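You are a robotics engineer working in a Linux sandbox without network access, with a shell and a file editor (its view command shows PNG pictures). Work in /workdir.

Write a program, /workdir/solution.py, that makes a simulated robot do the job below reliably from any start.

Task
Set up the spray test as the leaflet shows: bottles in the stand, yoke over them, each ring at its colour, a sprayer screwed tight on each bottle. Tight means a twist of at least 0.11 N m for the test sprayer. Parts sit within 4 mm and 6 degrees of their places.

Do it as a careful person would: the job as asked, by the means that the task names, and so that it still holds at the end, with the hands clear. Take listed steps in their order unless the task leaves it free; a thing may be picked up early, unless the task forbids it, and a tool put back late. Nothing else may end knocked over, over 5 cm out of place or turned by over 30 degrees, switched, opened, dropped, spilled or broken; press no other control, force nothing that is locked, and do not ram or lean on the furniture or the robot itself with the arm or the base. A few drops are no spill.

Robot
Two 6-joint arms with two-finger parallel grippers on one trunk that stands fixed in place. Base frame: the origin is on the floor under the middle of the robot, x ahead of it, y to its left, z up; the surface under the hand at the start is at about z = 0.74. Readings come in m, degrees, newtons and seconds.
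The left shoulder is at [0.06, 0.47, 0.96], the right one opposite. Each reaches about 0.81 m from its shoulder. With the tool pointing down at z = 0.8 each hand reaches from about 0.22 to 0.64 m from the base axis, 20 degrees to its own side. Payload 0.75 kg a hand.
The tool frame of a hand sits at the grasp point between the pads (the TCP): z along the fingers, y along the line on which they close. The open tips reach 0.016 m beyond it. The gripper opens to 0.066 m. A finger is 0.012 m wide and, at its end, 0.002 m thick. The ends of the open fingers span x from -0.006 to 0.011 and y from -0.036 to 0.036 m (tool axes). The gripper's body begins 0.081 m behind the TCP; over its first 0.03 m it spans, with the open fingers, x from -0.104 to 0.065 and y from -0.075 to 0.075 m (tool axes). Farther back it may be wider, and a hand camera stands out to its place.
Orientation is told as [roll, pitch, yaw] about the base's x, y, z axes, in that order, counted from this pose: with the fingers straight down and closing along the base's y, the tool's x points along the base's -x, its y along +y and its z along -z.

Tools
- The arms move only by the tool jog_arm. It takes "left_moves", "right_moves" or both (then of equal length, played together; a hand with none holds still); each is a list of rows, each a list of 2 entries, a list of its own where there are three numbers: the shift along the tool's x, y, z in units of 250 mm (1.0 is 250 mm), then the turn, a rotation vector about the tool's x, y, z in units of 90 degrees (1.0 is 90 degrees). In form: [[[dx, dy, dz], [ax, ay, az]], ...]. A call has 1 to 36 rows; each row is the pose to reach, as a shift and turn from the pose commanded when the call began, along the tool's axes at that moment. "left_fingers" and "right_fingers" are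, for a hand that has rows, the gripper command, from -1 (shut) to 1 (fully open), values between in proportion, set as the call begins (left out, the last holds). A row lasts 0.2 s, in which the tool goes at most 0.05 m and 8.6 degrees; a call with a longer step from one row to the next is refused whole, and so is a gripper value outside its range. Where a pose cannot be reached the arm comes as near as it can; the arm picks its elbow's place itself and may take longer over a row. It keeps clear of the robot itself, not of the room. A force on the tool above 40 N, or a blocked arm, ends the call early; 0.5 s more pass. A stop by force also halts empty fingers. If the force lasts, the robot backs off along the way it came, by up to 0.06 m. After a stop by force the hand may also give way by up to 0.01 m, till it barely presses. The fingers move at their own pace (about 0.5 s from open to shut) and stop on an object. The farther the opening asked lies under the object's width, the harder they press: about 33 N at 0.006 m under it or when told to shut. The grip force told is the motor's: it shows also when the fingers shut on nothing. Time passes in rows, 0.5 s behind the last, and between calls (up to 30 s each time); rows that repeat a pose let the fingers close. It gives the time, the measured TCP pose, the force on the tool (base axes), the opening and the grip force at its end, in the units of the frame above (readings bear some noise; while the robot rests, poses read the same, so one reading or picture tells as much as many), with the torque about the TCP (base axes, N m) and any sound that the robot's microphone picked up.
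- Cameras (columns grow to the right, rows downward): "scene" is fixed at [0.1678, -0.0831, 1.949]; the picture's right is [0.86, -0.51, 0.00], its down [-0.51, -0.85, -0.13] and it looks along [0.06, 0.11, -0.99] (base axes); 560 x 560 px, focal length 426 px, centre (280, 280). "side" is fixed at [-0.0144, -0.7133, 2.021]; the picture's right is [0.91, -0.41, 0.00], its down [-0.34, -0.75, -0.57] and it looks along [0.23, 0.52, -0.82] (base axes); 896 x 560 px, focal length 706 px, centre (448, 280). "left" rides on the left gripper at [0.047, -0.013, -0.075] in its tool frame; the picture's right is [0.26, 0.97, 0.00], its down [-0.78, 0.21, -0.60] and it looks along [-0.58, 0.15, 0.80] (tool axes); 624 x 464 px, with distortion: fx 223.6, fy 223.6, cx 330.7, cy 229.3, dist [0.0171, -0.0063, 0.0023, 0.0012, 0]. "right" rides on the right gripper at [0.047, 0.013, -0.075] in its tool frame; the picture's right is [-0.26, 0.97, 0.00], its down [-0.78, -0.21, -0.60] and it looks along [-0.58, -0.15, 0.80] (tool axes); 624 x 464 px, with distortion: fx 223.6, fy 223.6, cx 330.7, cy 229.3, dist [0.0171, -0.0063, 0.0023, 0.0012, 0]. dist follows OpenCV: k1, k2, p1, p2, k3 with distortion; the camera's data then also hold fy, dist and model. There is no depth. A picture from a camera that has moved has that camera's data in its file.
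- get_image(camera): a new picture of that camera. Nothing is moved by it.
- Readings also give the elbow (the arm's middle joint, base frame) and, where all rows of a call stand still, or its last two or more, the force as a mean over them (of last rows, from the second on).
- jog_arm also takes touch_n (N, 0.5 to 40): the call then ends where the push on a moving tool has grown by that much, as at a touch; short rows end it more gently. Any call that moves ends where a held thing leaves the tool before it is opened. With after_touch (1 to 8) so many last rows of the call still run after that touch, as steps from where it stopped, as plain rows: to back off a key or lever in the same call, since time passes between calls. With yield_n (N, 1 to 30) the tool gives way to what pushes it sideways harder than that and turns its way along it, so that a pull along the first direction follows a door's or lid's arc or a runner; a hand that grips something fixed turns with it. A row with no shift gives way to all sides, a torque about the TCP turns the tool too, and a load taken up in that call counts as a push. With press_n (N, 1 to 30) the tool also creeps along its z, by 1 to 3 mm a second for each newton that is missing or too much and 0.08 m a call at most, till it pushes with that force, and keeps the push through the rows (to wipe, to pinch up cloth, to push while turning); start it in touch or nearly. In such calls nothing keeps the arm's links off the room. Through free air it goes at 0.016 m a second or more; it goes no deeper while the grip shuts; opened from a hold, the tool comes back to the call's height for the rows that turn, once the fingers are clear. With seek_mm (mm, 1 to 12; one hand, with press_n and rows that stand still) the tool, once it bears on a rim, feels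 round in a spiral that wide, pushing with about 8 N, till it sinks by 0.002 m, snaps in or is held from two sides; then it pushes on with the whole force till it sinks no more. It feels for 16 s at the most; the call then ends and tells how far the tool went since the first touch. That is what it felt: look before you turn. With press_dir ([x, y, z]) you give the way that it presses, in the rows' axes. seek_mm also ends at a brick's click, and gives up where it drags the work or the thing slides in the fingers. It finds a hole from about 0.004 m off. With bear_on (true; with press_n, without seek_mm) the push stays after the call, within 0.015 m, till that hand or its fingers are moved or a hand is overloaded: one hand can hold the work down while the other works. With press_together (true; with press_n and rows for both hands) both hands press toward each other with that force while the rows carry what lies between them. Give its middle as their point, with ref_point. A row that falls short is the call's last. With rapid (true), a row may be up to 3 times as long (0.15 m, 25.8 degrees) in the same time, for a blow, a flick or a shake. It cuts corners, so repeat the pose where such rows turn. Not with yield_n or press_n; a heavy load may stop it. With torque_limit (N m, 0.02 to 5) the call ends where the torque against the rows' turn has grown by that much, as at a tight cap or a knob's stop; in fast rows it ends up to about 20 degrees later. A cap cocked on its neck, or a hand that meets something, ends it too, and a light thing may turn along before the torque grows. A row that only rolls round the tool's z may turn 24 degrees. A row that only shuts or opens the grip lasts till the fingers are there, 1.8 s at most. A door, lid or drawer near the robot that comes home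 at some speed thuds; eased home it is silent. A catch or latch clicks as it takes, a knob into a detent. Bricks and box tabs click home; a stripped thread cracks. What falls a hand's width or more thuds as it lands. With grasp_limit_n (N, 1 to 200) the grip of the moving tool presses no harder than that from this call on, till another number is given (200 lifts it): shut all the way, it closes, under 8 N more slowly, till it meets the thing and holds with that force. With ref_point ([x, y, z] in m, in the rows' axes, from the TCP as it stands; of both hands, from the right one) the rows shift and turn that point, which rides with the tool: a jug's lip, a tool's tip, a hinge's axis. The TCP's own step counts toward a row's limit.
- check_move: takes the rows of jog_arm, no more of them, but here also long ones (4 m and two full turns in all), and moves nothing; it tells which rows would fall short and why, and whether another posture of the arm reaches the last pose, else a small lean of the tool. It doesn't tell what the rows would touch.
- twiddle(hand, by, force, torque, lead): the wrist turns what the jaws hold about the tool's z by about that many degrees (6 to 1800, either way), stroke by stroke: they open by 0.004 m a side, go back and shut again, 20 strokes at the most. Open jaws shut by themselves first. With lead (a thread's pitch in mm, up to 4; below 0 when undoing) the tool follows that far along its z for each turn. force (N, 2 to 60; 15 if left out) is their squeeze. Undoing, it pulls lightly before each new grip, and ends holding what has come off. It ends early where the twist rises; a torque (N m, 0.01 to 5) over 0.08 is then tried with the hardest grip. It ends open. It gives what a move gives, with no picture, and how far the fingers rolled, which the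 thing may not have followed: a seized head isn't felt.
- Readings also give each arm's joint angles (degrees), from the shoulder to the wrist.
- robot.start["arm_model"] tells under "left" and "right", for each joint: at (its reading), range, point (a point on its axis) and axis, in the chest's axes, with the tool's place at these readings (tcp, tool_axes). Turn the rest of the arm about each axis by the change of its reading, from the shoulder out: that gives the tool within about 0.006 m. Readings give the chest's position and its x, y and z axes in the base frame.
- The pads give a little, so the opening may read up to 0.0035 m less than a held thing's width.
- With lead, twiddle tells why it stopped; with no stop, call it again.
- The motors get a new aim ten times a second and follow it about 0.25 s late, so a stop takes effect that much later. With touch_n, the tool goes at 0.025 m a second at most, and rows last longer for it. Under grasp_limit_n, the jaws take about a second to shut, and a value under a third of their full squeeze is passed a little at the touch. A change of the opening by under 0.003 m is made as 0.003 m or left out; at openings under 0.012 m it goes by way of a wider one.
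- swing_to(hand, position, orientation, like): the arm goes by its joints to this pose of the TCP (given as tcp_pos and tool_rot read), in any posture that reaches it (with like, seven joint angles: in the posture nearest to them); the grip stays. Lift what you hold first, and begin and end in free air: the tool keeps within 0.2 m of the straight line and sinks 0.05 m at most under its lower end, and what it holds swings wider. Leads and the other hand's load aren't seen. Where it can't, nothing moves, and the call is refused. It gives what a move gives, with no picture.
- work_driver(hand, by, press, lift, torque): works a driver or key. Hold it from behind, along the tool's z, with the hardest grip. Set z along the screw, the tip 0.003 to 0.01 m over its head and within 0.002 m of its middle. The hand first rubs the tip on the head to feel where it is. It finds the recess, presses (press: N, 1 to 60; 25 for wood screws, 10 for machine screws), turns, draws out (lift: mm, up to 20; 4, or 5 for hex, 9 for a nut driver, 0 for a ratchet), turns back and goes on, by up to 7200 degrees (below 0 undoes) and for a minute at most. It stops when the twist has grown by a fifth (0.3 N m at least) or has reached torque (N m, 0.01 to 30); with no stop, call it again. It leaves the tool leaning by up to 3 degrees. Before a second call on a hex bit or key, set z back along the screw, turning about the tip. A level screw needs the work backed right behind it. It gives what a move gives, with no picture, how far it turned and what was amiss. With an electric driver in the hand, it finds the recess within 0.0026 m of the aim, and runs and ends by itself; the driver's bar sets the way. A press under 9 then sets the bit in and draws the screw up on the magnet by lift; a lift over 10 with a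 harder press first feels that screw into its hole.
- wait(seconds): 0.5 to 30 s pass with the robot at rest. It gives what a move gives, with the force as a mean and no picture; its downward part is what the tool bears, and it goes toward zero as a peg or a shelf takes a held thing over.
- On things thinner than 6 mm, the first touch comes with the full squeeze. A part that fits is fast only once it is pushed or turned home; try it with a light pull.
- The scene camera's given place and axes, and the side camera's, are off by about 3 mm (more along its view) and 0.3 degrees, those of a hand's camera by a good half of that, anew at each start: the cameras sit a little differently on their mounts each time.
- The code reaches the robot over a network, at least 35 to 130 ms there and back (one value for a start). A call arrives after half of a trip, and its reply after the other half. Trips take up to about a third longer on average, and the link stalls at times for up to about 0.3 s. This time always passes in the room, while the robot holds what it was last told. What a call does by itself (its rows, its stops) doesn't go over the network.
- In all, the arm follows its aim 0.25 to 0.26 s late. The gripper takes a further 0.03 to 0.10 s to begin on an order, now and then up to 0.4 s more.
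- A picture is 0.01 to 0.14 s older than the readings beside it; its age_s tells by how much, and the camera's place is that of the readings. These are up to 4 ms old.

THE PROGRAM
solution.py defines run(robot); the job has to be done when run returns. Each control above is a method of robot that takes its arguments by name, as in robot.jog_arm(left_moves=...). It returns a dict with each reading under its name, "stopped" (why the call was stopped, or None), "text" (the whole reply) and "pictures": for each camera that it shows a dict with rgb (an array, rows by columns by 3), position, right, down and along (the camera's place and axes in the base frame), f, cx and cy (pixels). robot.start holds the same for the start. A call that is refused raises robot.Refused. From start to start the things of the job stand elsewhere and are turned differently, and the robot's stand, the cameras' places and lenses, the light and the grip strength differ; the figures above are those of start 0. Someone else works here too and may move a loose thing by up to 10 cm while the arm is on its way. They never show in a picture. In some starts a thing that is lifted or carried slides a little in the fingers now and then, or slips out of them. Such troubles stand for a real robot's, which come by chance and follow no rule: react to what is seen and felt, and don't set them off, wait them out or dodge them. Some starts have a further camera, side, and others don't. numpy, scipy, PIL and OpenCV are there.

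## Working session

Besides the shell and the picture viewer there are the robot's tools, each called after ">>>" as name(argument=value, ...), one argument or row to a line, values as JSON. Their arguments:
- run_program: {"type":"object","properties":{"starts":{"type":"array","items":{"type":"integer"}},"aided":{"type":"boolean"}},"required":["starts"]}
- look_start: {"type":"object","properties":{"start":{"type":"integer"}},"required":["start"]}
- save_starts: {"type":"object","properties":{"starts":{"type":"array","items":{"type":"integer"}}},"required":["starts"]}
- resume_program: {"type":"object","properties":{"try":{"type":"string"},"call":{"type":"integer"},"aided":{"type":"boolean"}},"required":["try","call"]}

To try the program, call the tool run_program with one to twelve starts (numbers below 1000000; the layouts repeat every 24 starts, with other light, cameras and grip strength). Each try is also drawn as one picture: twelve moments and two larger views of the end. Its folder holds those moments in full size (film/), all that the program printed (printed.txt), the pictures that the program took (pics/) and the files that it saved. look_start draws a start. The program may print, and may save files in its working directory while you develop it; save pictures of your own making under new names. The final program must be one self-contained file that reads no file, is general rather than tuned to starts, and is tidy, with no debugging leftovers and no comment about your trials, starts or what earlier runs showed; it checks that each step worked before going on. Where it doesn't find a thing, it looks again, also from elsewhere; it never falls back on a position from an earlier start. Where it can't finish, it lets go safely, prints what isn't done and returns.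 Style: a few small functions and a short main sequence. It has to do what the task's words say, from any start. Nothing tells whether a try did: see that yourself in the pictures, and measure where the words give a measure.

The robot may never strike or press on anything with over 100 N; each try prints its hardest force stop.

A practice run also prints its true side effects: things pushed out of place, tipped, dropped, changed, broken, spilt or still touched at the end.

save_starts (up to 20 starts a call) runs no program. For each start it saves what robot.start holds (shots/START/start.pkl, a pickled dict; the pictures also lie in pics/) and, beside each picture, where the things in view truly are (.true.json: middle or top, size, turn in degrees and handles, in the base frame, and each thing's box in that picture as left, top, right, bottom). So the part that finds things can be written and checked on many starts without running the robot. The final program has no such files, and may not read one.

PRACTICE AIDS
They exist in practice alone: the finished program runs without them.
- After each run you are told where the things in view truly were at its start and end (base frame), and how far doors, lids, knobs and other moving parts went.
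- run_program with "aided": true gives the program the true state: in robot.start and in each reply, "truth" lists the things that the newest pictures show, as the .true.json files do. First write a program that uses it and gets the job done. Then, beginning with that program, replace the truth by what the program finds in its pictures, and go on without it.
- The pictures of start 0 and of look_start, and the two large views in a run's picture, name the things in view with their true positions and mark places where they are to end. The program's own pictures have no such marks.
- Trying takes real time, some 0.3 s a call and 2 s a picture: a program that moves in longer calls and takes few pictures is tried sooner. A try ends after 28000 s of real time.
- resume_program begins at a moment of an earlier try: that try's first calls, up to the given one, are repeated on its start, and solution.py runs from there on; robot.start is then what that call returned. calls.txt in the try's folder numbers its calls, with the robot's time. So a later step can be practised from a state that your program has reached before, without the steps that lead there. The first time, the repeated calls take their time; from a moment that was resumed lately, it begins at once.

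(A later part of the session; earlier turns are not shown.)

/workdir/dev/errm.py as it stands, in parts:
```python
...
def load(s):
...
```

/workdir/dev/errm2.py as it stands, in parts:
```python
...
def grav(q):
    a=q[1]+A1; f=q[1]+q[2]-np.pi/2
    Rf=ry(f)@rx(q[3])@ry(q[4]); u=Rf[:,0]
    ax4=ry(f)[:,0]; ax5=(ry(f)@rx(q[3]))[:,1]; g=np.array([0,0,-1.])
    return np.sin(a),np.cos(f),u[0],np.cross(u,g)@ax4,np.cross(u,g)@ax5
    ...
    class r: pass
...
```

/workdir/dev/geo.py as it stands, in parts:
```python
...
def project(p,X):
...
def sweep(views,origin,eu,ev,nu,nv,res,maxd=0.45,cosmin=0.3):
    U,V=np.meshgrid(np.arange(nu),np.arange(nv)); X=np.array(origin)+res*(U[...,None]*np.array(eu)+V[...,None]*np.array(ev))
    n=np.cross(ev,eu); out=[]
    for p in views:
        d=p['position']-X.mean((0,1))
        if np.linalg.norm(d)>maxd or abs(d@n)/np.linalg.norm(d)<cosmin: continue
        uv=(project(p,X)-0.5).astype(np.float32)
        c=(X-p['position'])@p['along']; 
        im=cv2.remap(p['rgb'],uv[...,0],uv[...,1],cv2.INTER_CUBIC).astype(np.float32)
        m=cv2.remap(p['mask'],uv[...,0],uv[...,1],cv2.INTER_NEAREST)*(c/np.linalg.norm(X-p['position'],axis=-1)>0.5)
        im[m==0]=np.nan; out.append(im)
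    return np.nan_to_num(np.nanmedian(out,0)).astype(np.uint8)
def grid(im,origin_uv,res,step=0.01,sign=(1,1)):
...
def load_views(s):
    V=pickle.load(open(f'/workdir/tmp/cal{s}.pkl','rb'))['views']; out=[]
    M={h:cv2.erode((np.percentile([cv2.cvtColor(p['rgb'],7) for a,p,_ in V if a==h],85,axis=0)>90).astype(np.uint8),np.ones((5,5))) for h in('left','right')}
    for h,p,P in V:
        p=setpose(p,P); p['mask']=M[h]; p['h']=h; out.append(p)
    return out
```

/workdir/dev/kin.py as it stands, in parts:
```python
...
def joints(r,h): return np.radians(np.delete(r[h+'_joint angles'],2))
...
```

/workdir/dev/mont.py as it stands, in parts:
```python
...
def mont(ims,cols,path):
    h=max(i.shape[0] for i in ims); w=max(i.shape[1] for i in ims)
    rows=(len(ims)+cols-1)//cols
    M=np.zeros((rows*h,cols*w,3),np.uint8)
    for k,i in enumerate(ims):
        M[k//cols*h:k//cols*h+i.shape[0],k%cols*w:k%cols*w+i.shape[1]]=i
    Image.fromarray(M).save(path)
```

View /workdir/tmp/a.png

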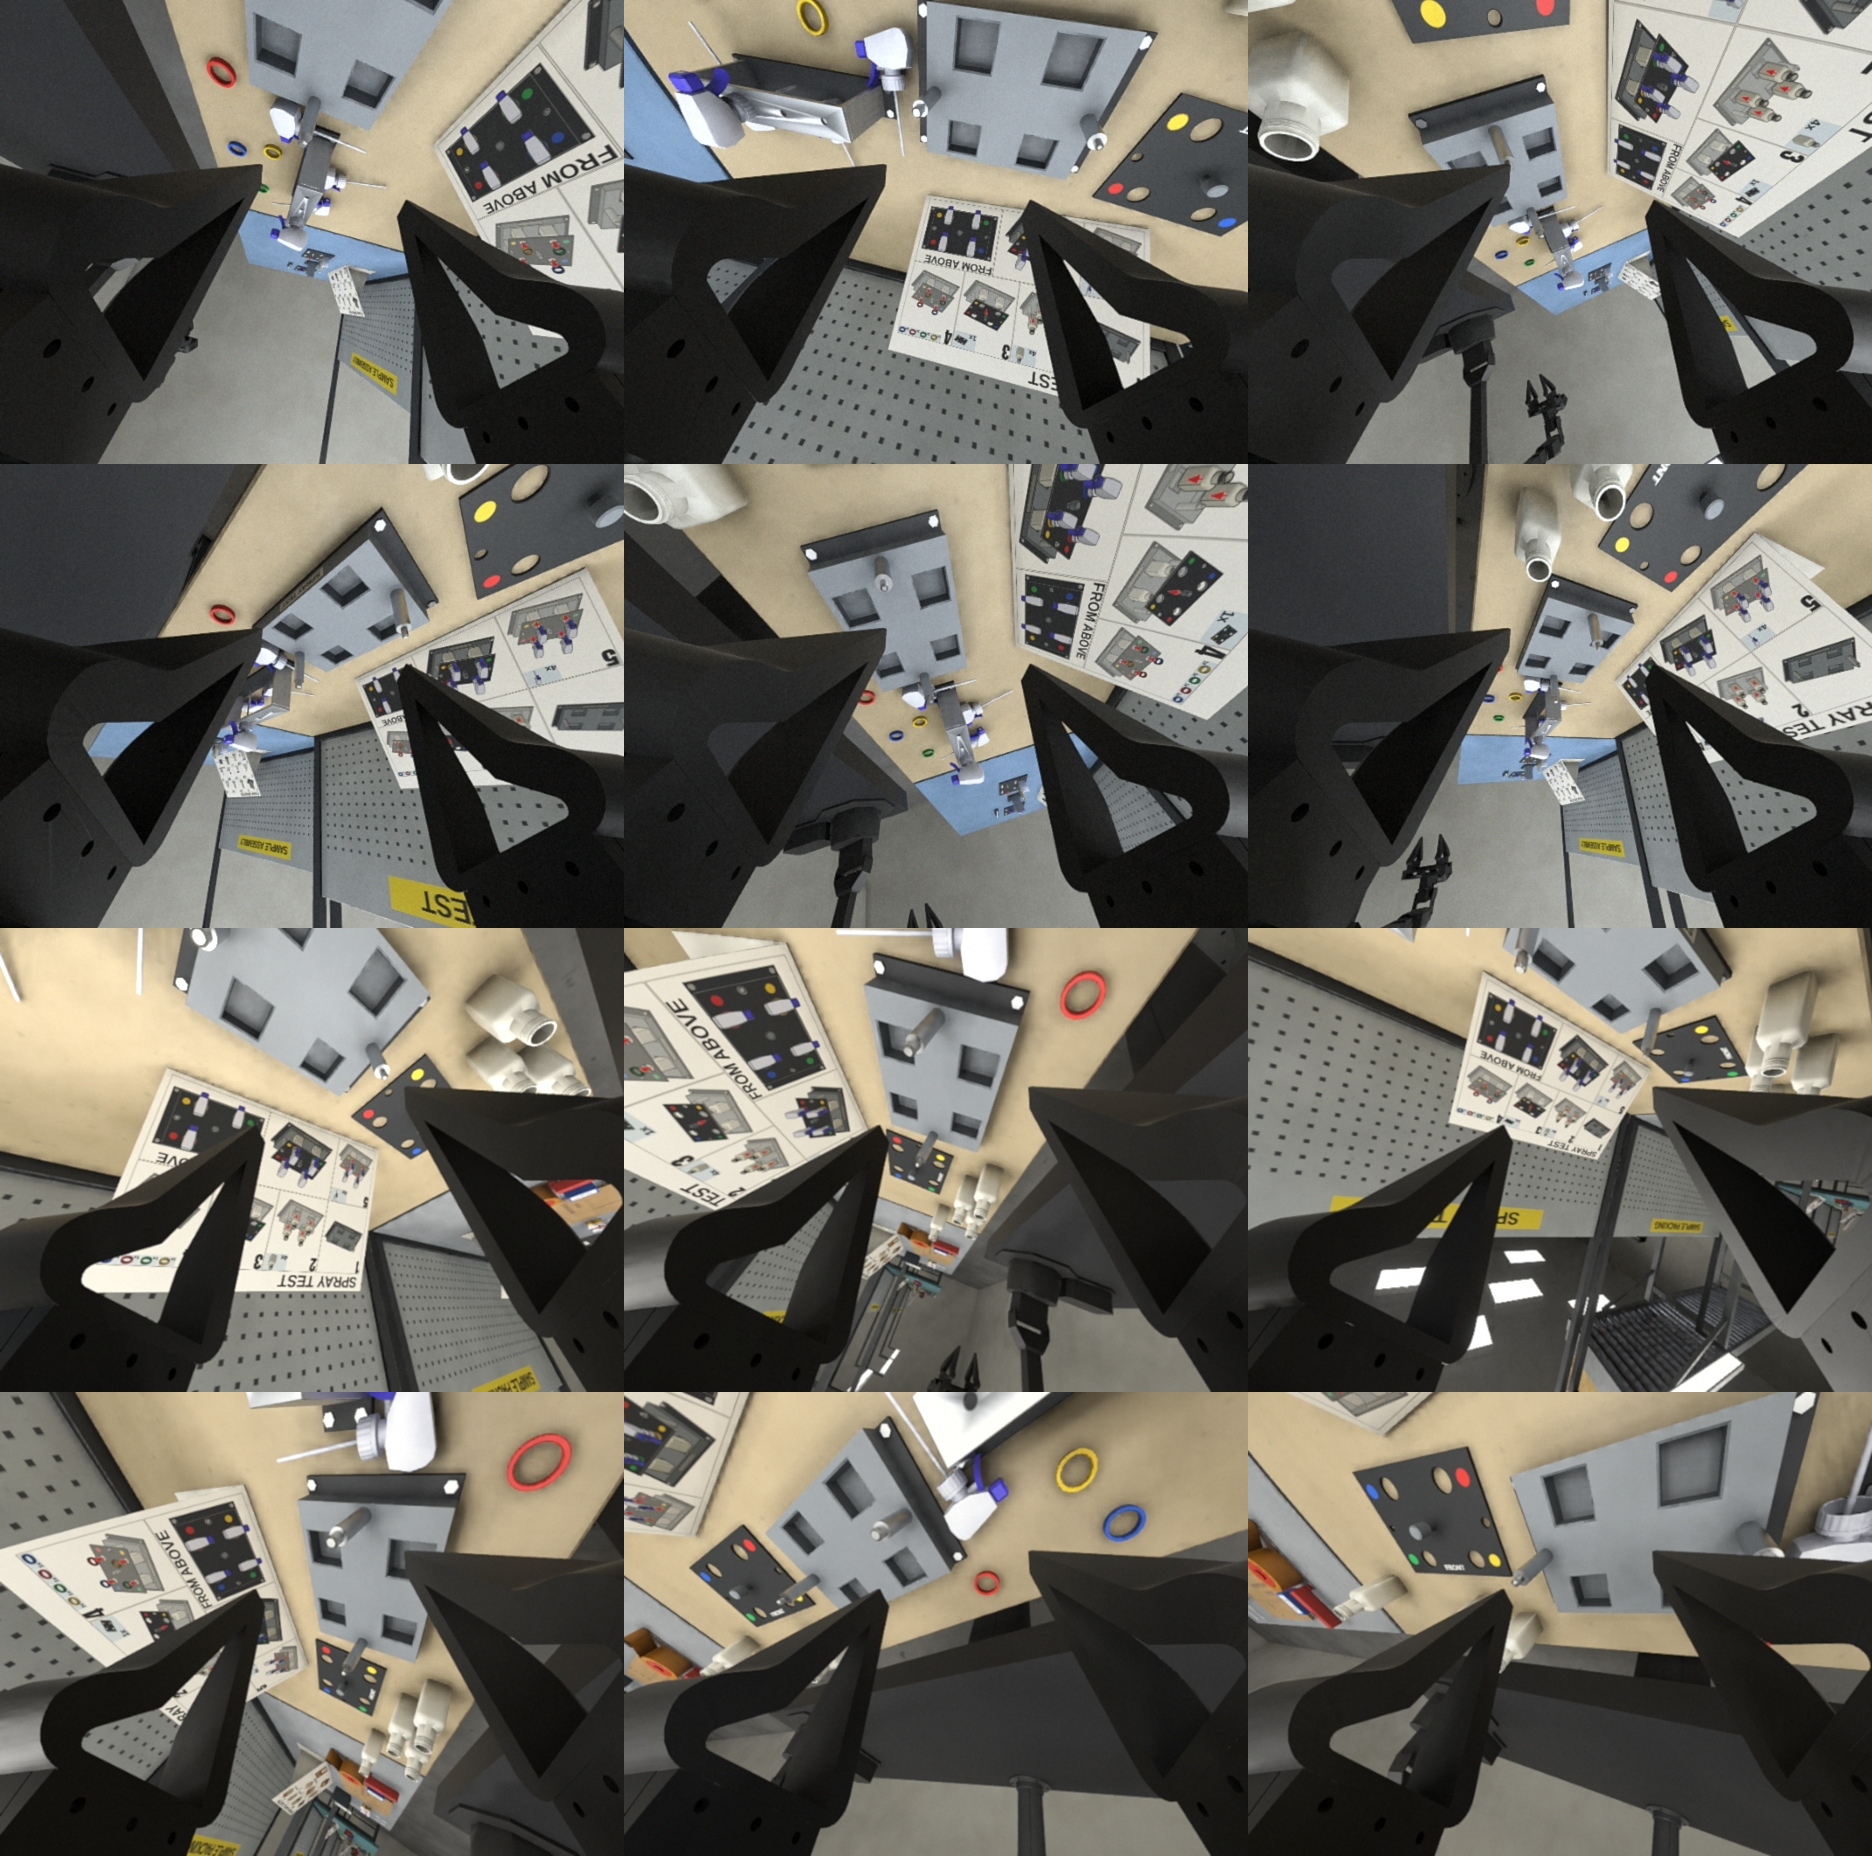

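```bash
cd /workdir/dev; rm ../tmp/a.png; sed -i 's/    return np.nan_to_num(np.nanmedian(out,0)).astype(np.uint8)/    out=np.array(out); return np.vstack([np.nan_to_num(np.nanmedian(out[:,i:i+40].astype(np.float32),0)).astype(np.uint8) for i in range(0,nv,40)])/; s/cv2.INTER_CUBIC).astype(np.float32)$/cv2.INTER_CUBIC).astype(np.float16)/' geo.py; python3 -W ignore - <<'E' 2>&1 | tail -3
from geo import *; from mont import mont
V=load_views(9)
a=grid(sweep(V,[0.49,0.16,0.770],[0,-1,0],[-1,0,0],1120,800,0.00025,maxd=0.35),(0.16,0.49),0.00025,sign=(-1,-1))
b=grid(sweep(V,[0.55,0.46,0.743],[0,-1,0],[-1,0,0],1120,840,0.00025),(0.46,0.55),0.00025,sign=(-1,-1))
mont([a,b],1,'../tmp/a.png')
E
```

```text
(no output)
```

View /workdir/tmp/a.png

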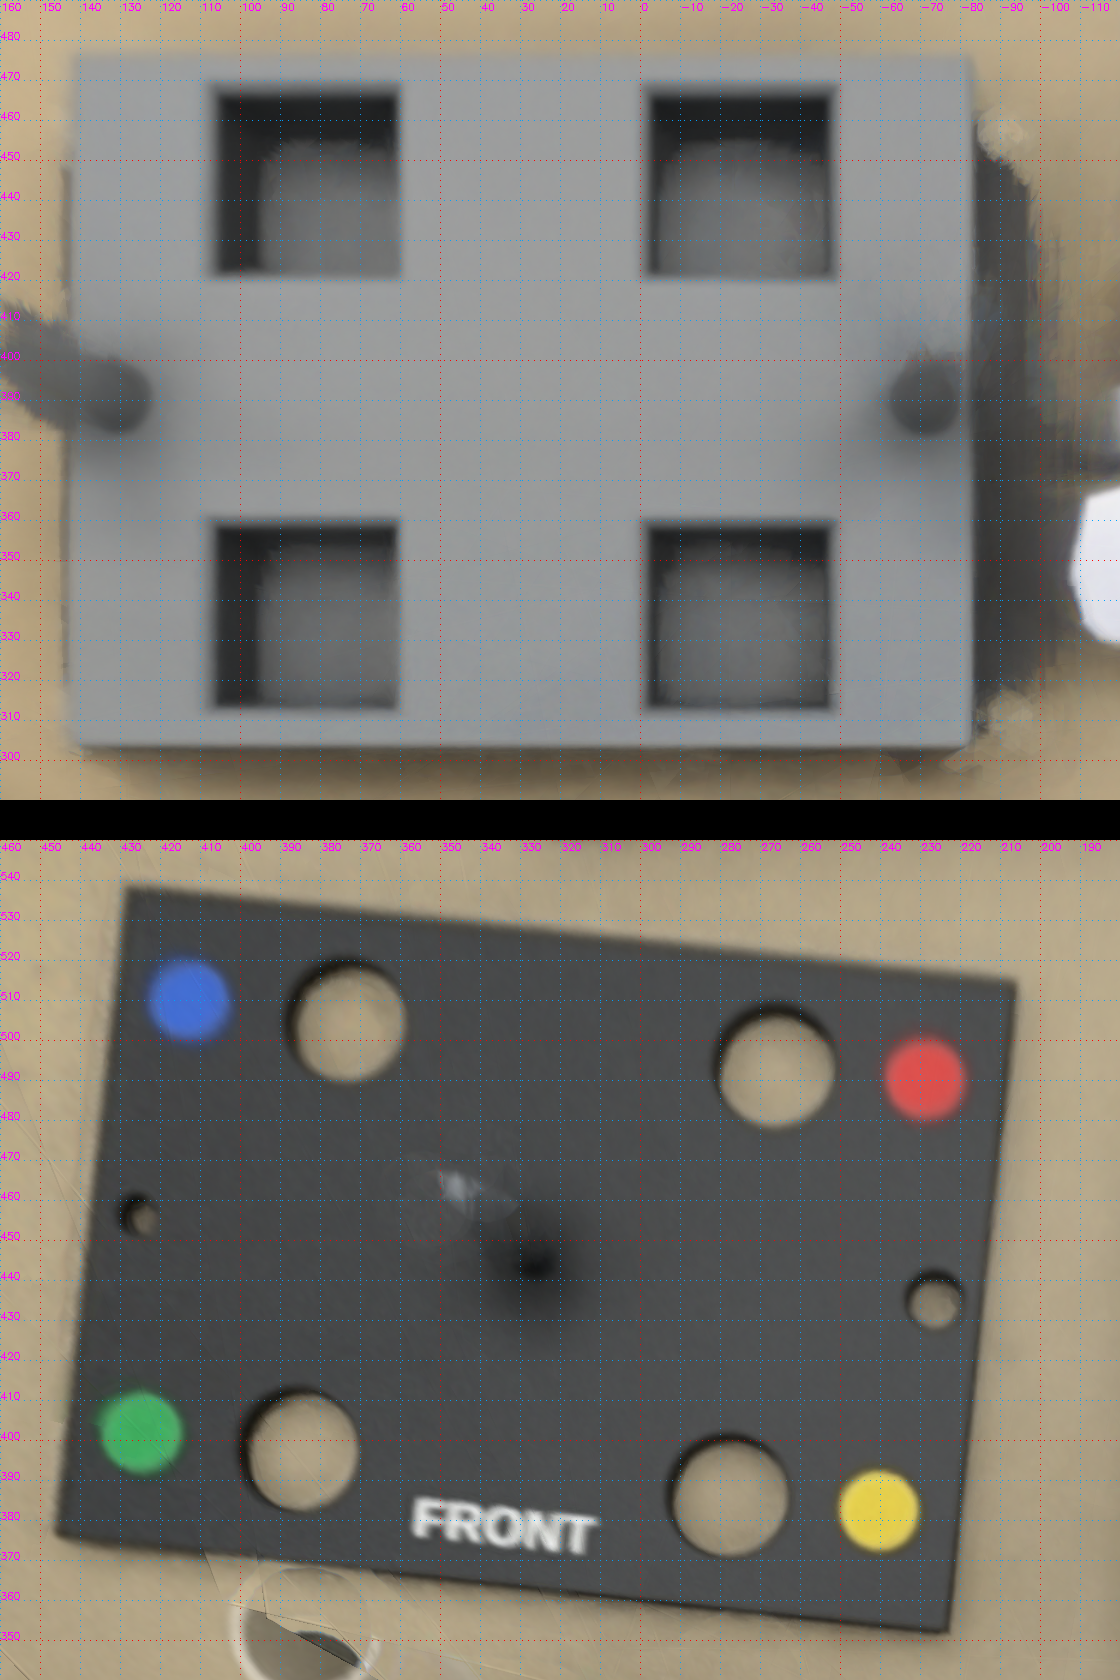

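```bash
cd /workdir
cd dev; python3 - <<'E'
from errm2 import *
R=[]
for s in (9,33,57,81):
  L=pickle.load(open(f'/workdir/runs/006_start{s}/log.pkl','rb'))
  for h in ('left','right'):
    prev=None
    for e in L:
        if e['kind']=='jog' and e['h']==h:
            qm=joints(e['r'],h); qc=ik(h,e['C'],qm)
            if prev is not None: R.append((np.degrees(qc-prev),np.degrees(qm-qc),grav(qm),s,h))
            prev=qc
dq=np.array([r[0] for r in R]); off=np.array([r[1] for r in R]); G=np.array([r[2] for r in R]); one=np.ones(len(R))
for j,F in ((0,np.c_[one]),(1,np.c_[one,G[:,:3]]),(2,np.c_[one,G[:,1:3]]),(3,np.c_[one,G[:,3]]),(4,np.c_[one,G[:,4]]),(5,np.c_[one])):
  for nm,m in (('up',dq[:,j]>3),('dn',dq[:,j]<-3)):
    c=np.linalg.lstsq(F[m],off[m,j],rcond=None)[0]; r=off[m,j]-F[m]@c
    print(j,nm,m.sum(),c,'res %.2f'%r.std(),'vs speed',np.polyfit(np.abs(dq[m,j]),r,1)*[30,1])
E
```

```text
0 up 164 [-0.22] res 0.17 vs speed [-0.1   0.08]
0 dn 176 [0.18] res 0.19 vs speed [ 0.09 -0.07]
1 up 184 [-0.28  0.42  0.21  0.15] res 0.22 vs speed [-0.04  0.03]
1 dn 184 [1.55 1.74 0.1  0.12] res 0.19 vs speed [ 0.09 -0.07]
2 up 172 [-0.97  0.9   0.03] res 0.24 vs speed [-0.05  0.06]
2 dn 180 [ 0.23  0.63 -0.05] res 0.36 vs speed [ 0.07 -0.08]
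3 up 180 [-0.16  0.67] res 0.25 vs speed [-0.04  0.04]
3 dn 156 [0.13 0.84] res 0.23 vs speed [ 0.02 -0.02]
4 up 172 [-0.21  0.27] res 0.25 vs speed [-0.05  0.04]
4 dn 172 [0.21 0.38] res 0.23 vs speed [ 0.04 -0.03]
5 up 176 [-0.33] res 0.26 vs speed [-0.    0.01]
5 dn 204 [0.2] res 0.32 vs speed [ 0.02 -0.05]
```

```bash
cd /workdir; ls -la . dev tmp runs | head -120
```

```text
.:
total 40
drwxr-xr-x  8 agent agent 4096 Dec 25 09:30 .
drwxr-xr-x 22 root  root  4096 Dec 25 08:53 ..
drwxr-xr-x  3 agent agent 4096 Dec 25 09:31 dev
drwxr-xr-x  2 agent agent 4096 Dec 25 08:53 pics
drwxr-xr-x 21 agent agent 4096 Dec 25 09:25 runs
drwxr-xr-x 34 agent agent 4096 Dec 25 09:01 shots
-rw-r--r--  1 agent agent  883 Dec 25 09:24 solution.py
drwxr-xr-x  3 agent agent 4096 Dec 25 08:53 start0
drwxr-xr-x  2 agent agent 4096 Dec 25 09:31 tmp

dev:
total 52
drwxr-xr-x 3 agent agent 4096 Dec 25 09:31 .
drwxr-xr-x 8 agent agent 4096 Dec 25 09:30 ..
drwxr-xr-x 2 agent agent 4096 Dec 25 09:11 __pycache__
-rw-r--r-- 1 agent agent 1961 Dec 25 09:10 bot0.py
-rw-r--r-- 1 agent agent  727 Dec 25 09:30 cal9.py
-rw-r--r-- 1 agent agent 1746 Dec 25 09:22 errm.py
-rw-r--r-- 1 agent agent 2382 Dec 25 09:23 errm2.py
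-rw-r--r-- 1 agent agent 2551 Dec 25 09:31 geo.py
-rw-r--r-- 1 agent agent 2130 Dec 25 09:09 kin.py
-rw-r--r-- 1 agent agent  362 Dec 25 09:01 mont.py
-rw-r--r-- 1 agent agent 5385 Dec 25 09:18 sfm.py
-rw-r--r-- 1 agent agent  234 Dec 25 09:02 truth.py

runs:
total 84
drwxr-xr-x 21 agent agent 4096 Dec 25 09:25 .
drwxr-xr-x  8 agent agent 4096 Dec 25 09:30 ..
drwxr-xr-x  3 agent agent 4096 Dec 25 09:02 003_start6
drwxr-xr-x  4 agent agent 4096 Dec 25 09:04 004_start6
drwxr-xr-x  4 agent agent 4096 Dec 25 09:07 005_start0
drwxr-xr-x  4 agent agent 4096 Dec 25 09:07 005_start1
drwxr-xr-x  4 agent agent 4096 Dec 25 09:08 005_start10
drwxr-xr-x  4 agent agent 4096 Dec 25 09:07 005_start11
drwxr-xr-x  4 agent agent 4096 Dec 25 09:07 005_start2
drwxr-xr-x  4 agent agent 4096 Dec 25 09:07 005_start3
drwxr-xr-x  4 agent agent 4096 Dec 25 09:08 005_start4
drwxr-xr-x  4 agent agent 4096 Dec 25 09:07 005_start5
drwxr-xr-x  4 agent agent 4096 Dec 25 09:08 005_start6
drwxr-xr-x  4 agent agent 4096 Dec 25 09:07 005_start7
drwxr-xr-x  4 agent agent 4096 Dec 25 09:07 005_start8
drwxr-xr-x  4 agent agent 4096 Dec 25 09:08 005_start9
drwxr-xr-x  4 agent agent 4096 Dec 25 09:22 006_start33
drwxr-xr-x  4 agent agent 4096 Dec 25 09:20 006_start57
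drwxr-xr-x  4 agent agent 4096 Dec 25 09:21 006_start81
drwxr-xr-x  4 agent agent 4096 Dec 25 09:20 006_start9
drwxr-xr-x  4 agent agent 4096 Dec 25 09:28 007_start10

tmp:
total 293016
drwxr-xr-x 2 agent agent     4096 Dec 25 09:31 .
drwxr-xr-x 8 agent agent     4096 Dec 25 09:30 ..
-rw-r--r-- 1 agent agent  1375635 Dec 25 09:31 a.png
-rw-r--r-- 1 agent agent 70478669 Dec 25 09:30 cal33.pkl
-rw-r--r-- 1 agent agent 68733838 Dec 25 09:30 cal57.pkl
-rw-r--r-- 1 agent agent 69606618 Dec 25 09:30 cal81.pkl
-rw-r--r-- 1 agent agent 70479197 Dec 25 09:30 cal9.pkl
-rw-r--r-- 1 agent agent  5352494 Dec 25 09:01 sc0.png
-rw-r--r-- 1 agent agent  5464114 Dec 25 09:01 sc1.png
-rw-r--r-- 1 agent agent  8524488 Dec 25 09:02 side0.png
```

```bash
cd /workdir/dev; cat kin.py bot0.py geo.py errm2.py truth.py mont.py; cat ../solution.py
```

```text
import numpy as np
from scipy.spatial.transform import Rotation as Rot
R0=np.diag([-1.,1,-1])
MIR=np.diag([1.,-1,1,1])
SH=np.array([0.06,-0.47,0.96]); L1=0.30585; A1=np.radians(11.227); L2=0.3; L3=0.1997
LIM=np.radians([[-175,175],[-104,70],[2,178],[-175,175],[-105,126],[-175,175]])
def rx(a): c,s=np.cos(a),np.sin(a); return np.array([[1,0,0],[0,c,-s],[0,s,c]])
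def ry(a): c,s=np.cos(a),np.sin(a); return np.array([[c,0,s],[0,1,0],[-s,0,c]])
def rz(a): c,s=np.cos(a),np.sin(a); return np.array([[c,-s,0],[s,c,0],[0,0,1]])
def T(R=np.eye(3),p=(0,0,0)):
    M=np.eye(4); M[:3,:3]=R; M[:3,3]=p; return M
def inv(M): return T(M[:3,:3].T,-M[:3,:3].T@M[:3,3])
def rpy(p,e): return T(Rot.from_euler('xyz',e,degrees=True).as_matrix()@R0,p)
def torpy(M): return Rot.from_matrix(M[:3,:3]@R0).as_euler('xyz',degrees=True)
RT=np.array([[0,0,1.],[0,1,0],[-1,0,0]])
def fk(h,q):
    Rw=rz(q[0]); Ra=Rw@ry(q[1]); e=SH+Ra@np.array([L1*np.sin(A1),0,L1*np.cos(A1)])
    Rf=Ra@ry(q[2]-np.pi/2); w=e+Rf[:,0]*L2
    R=Rf@rx(q[3])@ry(q[4])@rx(q[5])
    M=T(R@RT,w+R[:,0]*L3)
    return MIR@M@MIR if h=='left' else M
def ik(h,M,near=None):
    if h=='left': M=MIR@M@MIR
    R=M[:3,:3]@RT.T; w=M[:3,3]-R[:,0]*L3-SH
    q1=np.arctan2(w[1],w[0]); r=np.hypot(w[0],w[1]); d=np.linalg.norm(w)
    c=(d*d-L1*L1-L2*L2)/(2*L1*L2)
    if abs(c)>1: return None
    b=np.arccos(c); q3=b+A1
    q2=np.arctan2(r,w[2])-np.arctan2(L2*np.sin(b),L1+L2*np.cos(b))-A1
    W=(rz(q1)@ry(q2+q3-np.pi/2)).T@R
    q5=np.arccos(np.clip(W[0,0],-1,1)); q4=np.arctan2(W[1,0],-W[2,0]); q6=np.arctan2(W[0,1],W[0,2])
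    q=np.array([q1,q2,q3,q4,q5,q6])
    if near is not None:
        wr=lambda a:(a+np.pi)%(2*np.pi)-np.pi
        alt=np.array([q1,q2,q3,wr(q4+np.pi),-q5,wr(q6+np.pi)])
        if np.abs(alt-near).sum()<np.abs(q-near).sum(): q=alt
    return q
def joints(r,h): return np.radians(np.delete(r[h+'_joint angles'],2))
def tcp(r,h): return rpy(r[h+'_tcp_pos'],r[h+'_tool_rot'])
def campose(p): return T(np.array([p['right'],p['down'],p['along']]).T,p['position'])
def diff(A,B):
    return (B[:3,3]-A[:3,3]), Rot.from_matrix(B[:3,:3]@A[:3,:3].T).as_rotvec(degrees=True)
import numpy as np, pickle, time
from kin import *
class Bot:
    def __init__(s,robot):
        s.robot=robot; s.r=robot.start; s.log=[]
        s.C={h:tcp(s.r,h) for h in('left','right')}
    def swing(s,h,M):
        s.r=s.robot.swing_to(hand=h,position=M[:3,3].tolist(),orientation=torpy(M).tolist())
        s.C[h]=M.copy(); s.log.append(dict(kind='swing',h=h,C=M.copy(),r=s.r))
    def rows(s,h,Ms,**kw):
        out=[]
        for M in Ms:
            D=inv(s.C[h])@M
            out.append([(D[:3,3]/0.25).tolist(),(Rot.from_matrix(D[:3,:3]).as_rotvec(degrees=True)/90).tolist()])
        s.r=s.robot.jog_arm(**{h+'_moves':out},**kw); s.C[h]=Ms[-1].copy()
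        s.log.append(dict(kind='jog',h=h,C=Ms[-1].copy(),r=s.r,kw=kw))
        if s.r['stopped'] or 'out of reach' in s.r['text']: print('STOP',s.r['stopped'],[l for l in s.r['text'].split('\n') if 'reach' in l])
        return s.r
    def line(s,h,M,step=0.04,turn=8,hold=0,**kw):
        A=s.C[h]; dp,w=diff(A,M)
        n=int(max(np.linalg.norm(dp)/step,np.linalg.norm(w)/turn))+1
        Ms=[T(Rot.from_rotvec(w*k/n,degrees=True).as_matrix()@A[:3,:3],A[:3,3]+dp*k/n) for k in range(1,n+1)]+[M]*hold
        for i in range(0,len(Ms),36): s.rows(h,Ms[i:i+36],**kw)
        return s.r
    def jmove(s,h,M,hold=0,**kw):
        q0=ik(h,s.C[h],joints(s.r,h)); q1=ik(h,M,q0); n=1
        while True:
            Ms=[fk(h,q0+(q1-q0)*k/n) for k in range(n+1)]
            if all(np.linalg.norm(diff(a,b)[0])<0.045 and np.linalg.norm(diff(a,b)[1])<8.3 for a,b in zip(Ms,Ms[1:])): break
            n+=1
        Ms=Ms[1:]+[M]*hold
        for i in range(0,len(Ms),36): s.rows(h,Ms[i:i+36],**kw)
    def grip(s,h,v,**kw): return s.rows(h,[s.C[h]],**{h+'_fingers':v},**kw)
    def pic(s,c):
        q=s.robot.get_image(camera=c); s.log.append(dict(kind='pic',c=c,p=q['pictures'][c],r=s.r,C=dict(s.C),truth=q.get('truth'))); return q['pictures'][c]
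    def save(s): pickle.dump(s.log,open('log.pkl','wb'))
import numpy as np, cv2, pickle
from PIL import Image
def project(p,X):
    X=np.asarray(X,float)
    R=np.array([p['right'],p['down'],p['along']])
    c=(X-np.array(p['position']))@R.T
    x=c[...,0]/c[...,2]; y=c[...,1]/c[...,2]
    if 'dist' in p:
        k1,k2,p1,p2,k3=p['dist']; r2=x*x+y*y; k=1+k1*r2+k2*r2*r2
        x,y=x*k+2*p1*x*y+p2*(r2+2*x*x), y*k+p1*(r2+2*y*y)+2*p2*x*y
    return np.stack([p['f']*x+p['cx'],p['f']*y+p['cy']],-1)
def ortho(p,z,x0,x1,y0,y1,res):
    xs=np.arange(x1,x0,-res); ys=np.arange(y1,y0,-res)
    X,Y=np.meshgrid(xs,ys,indexing='ij')
    uv=project(p,np.stack([X,Y,np.full_like(X,z)],-1)).astype(np.float32)-0.5
    return cv2.remap(p['rgb'],uv[...,0],uv[...,1],cv2.INTER_CUBIC)
def setpose(p,P):
    p=dict(p); p['right'],p['down'],p['along'],p['position']=P[:3,0],P[:3,1],P[:3,2],P[:3,3]; return p
def sweep(views,origin,eu,ev,nu,nv,res,maxd=0.45,cosmin=0.3):
    U,V=np.meshgrid(np.arange(nu),np.arange(nv)); X=np.array(origin)+res*(U[...,None]*np.array(eu)+V[...,None]*np.array(ev))
    n=np.cross(ev,eu); out=[]
    for p in views:
        d=p['position']-X.mean((0,1))
        if np.linalg.norm(d)>maxd or abs(d@n)/np.linalg.norm(d)<cosmin: continue
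        uv=(project(p,X)-0.5).astype(np.float32)
        c=(X-p['position'])@p['along']; 
        im=cv2.remap(p['rgb'],uv[...,0],uv[...,1],cv2.INTER_CUBIC).astype(np.float16)
        m=cv2.remap(p['mask'],uv[...,0],uv[...,1],cv2.INTER_NEAREST)*(c/np.linalg.norm(X-p['position'],axis=-1)>0.5)
        im[m==0]=np.nan; out.append(im)
    out=np.array(out); return np.vstack([np.nan_to_num(np.nanmedian(out[:,i:i+40].astype(np.float32),0)).astype(np.uint8) for i in range(0,nv,40)])
def grid(im,origin_uv,res,step=0.01,sign=(1,1)):
    im=im.copy()
    for ax,(o,s) in enumerate(zip(origin_uv,sign)):
        n=im.shape[1-ax]
        for k in range(-200,200):
            i=int(round((k*step-o)*s/res))
            if 0<=i<n:
                col=(255,0,0) if k%5==0 else (0,160,255)
                if ax==0: im[::6,i]=col; cv2.putText(im,'%d'%round(k*step*1000),(i+1,10),0,0.33,(255,0,255))
                else: im[i,::6]=col; cv2.putText(im,'%d'%round(k*step*1000),(0,i-1),0,0.33,(255,0,255))
    return im
def load_views(s):
    V=pickle.load(open(f'/workdir/tmp/cal{s}.pkl','rb'))['views']; out=[]
    M={h:cv2.erode((np.percentile([cv2.cvtColor(p['rgb'],7) for a,p,_ in V if a==h],85,axis=0)>90).astype(np.uint8),np.ones((5,5))) for h in('left','right')}
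    for h,p,P in V:
        p=setpose(p,P); p['mask']=M[h]; p['h']=h; out.append(p)
    return out
from errm import *
def grav(q):
    a=q[1]+A1; f=q[1]+q[2]-np.pi/2
    Rf=ry(f)@rx(q[3])@ry(q[4]); u=Rf[:,0]
    ax4=ry(f)[:,0]; ax5=(ry(f)@rx(q[3]))[:,1]; g=np.array([0,0,-1.])
    return np.sin(a),np.cos(f),u[0],np.cross(u,g)@ax4,np.cross(u,g)@ax5
def feats(d,mode):
    q=d['q']; s,c,u,t4,t5=grav(q); F=[np.eye(6)]
    if 'g' in mode:
        G=np.zeros((6,7)); G[1,0]=s;G[1,1]=c;G[1,2]=u;G[2,3]=c;G[2,4]=u;G[3,5]=t4;G[4,6]=t5; F.append(G)
    if 'b' in mode: F.append(np.diag(np.clip(np.degrees(d['dq'])/2,-1,1)))
    if 's' in mode:
        G=np.zeros((6,2)); G[3,0]=np.tanh(t4*20); G[4,1]=np.tanh(t5*20); F.append(G)
    if 'l' in mode: F.append(np.diag(q))
    if 'e' in mode: F.append(np.diag(np.sin(q))); F.append(np.diag(np.cos(q)))
    return np.hstack(F)
def fit(D,mode,show=True):
    F=[feats(d,mode) for d in D]; n=F[0].shape[1]; m=n+12
    def res(x):
        G=Rot.from_rotvec(x[3:6]).as_matrix(); out=[]
        for d,f in zip(D,F):
            y=x[7:7+m] if d['h']=='left' else x[7+m:]
            M=fk(d['h'],d['q']+f@y[:n])@T(Rot.from_rotvec(y[n+3:n+6]).as_matrix(),y[n:n+3])
            c=SH*[1,-1 if d['h']=='left' else 1,1]; B=Rot.from_rotvec(y[n+9:n+12]).as_matrix()
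            M=T(B,c-B@c+y[n+6:n+9])@M
            P=T(G@d['P'][:3,:3],G@(d['P'][:3,3]-[.4,0,1])*(1+x[6])+[.4,0,1]+x[:3])@inv(CAM[d['h']])
            a,b=diff(M,P); out.append(np.r_[a*1000,b*5])
        pr=np.r_[np.ones(n)*3,np.ones(3)*300,np.ones(3)*(3 if 'm' in mode else 200),np.ones(3)*(30 if 'B' in mode else 1e4),np.ones(3)*(10 if 'B' in mode else 1e4)]
        return np.r_[np.ravel(out),x[7:7+m]*pr,x[7+m:]*pr,x[3:6]*50]
    class r: pass
    x=np.zeros(7+2*m)
    for it in range(7):
        f=res(x)
        if it<2: J=np.array([(res(x+1e-6*e)-f)/1e-6 for e in np.eye(len(x))]).T
        w=np.ones(len(f)); w[:6*len(D)]=1/np.sqrt(1+(f[:6*len(D)]/(1.5 if it>1 else 100))**2)
        x-=np.linalg.lstsq(J*w[:,None],f*w,rcond=None)[0]
    r.x=x; r.fun=res(x)
    E=r.fun[:6*len(D)].reshape(-1,6)/[1,1,1,5,5,5]
    print(mode,'rms',E.std(0),'gauge',r.x[:3]*1000,np.degrees(r.x[3:6]),r.x[6].round(3))
    if show:
        for y in (r.x[7:7+m],r.x[7+m:]): print('   ',np.degrees(y[:n]),'mount',y[n:n+3]*1000,np.degrees(y[n+3:n+6]),'base',y[n+6:n+9]*1000,np.degrees(y[n+9:]))
    return r,E
if __name__=='__main__':
    D=load(int(sys.argv[1]))
    for mode in sys.argv[2:]: fit(D,mode)
import json,glob
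def things(s):
    out={}
    for f in glob.glob(f'/workdir/shots/{s}/pics/*.true.json'):
        for t in json.load(open(f))['things']:
            out[(t['name'],tuple(t['centre']))]=t
    return list(out.values())
import sys,pickle,numpy as np,cv2
from PIL import Image
def mont(ims,cols,path):
    h=max(i.shape[0] for i in ims); w=max(i.shape[1] for i in ims)
    rows=(len(ims)+cols-1)//cols
    M=np.zeros((rows*h,cols*w,3),np.uint8)
    for k,i in enumerate(ims):
        M[k//cols*h:k//cols*h+i.shape[0],k%cols*w:k%cols*w+i.shape[1]]=i
    Image.fromarray(M).save(path)
import sys; sys.path.insert(0,'/workdir/dev')
from bot0 import *
def run(robot):
    b=Bot(robot); rng=np.random.default_rng(1)
    b.swing('left',rpy([0.3,0.5,1.1],[0,0,0]))
    h='right'
    b.swing(h,rpy([0.3,-0.3,1.1],[0,0,0]))
    for M in (rpy([0.40,-0.05,0.93],[10,-10,30]),rpy([0.35,-0.55,0.85],[0,0,0])):
        b.jmove(h,rpy([0.3,-0.3,1.1],[0,0,0]))
        b.jmove(h,M); q0=ik(h,M)
        for k in range(3):
            b.r=robot.wait(seconds=[0.5,2,8][k]); b.log.append(dict(kind='wait',h=h,C=b.C[h],r=b.r))
        A=np.radians([0.1,0.25,0.15,0.15,0.15,0.15])
        for k in list(range(1,13))+list(range(11,-13,-1))+list(range(-11,1)):
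            b.rows(h,[fk(h,q0+A*k)])
        for k in (12,0,-12,0,4,0,-4,0,8,9,10,2,1,0):
            b.rows(h,[fk(h,q0+A*k)])
            b.r=robot.wait(seconds=1); b.log.append(dict(kind='wait',h=h,C=b.C[h],r=b.r))
    b.save()
```

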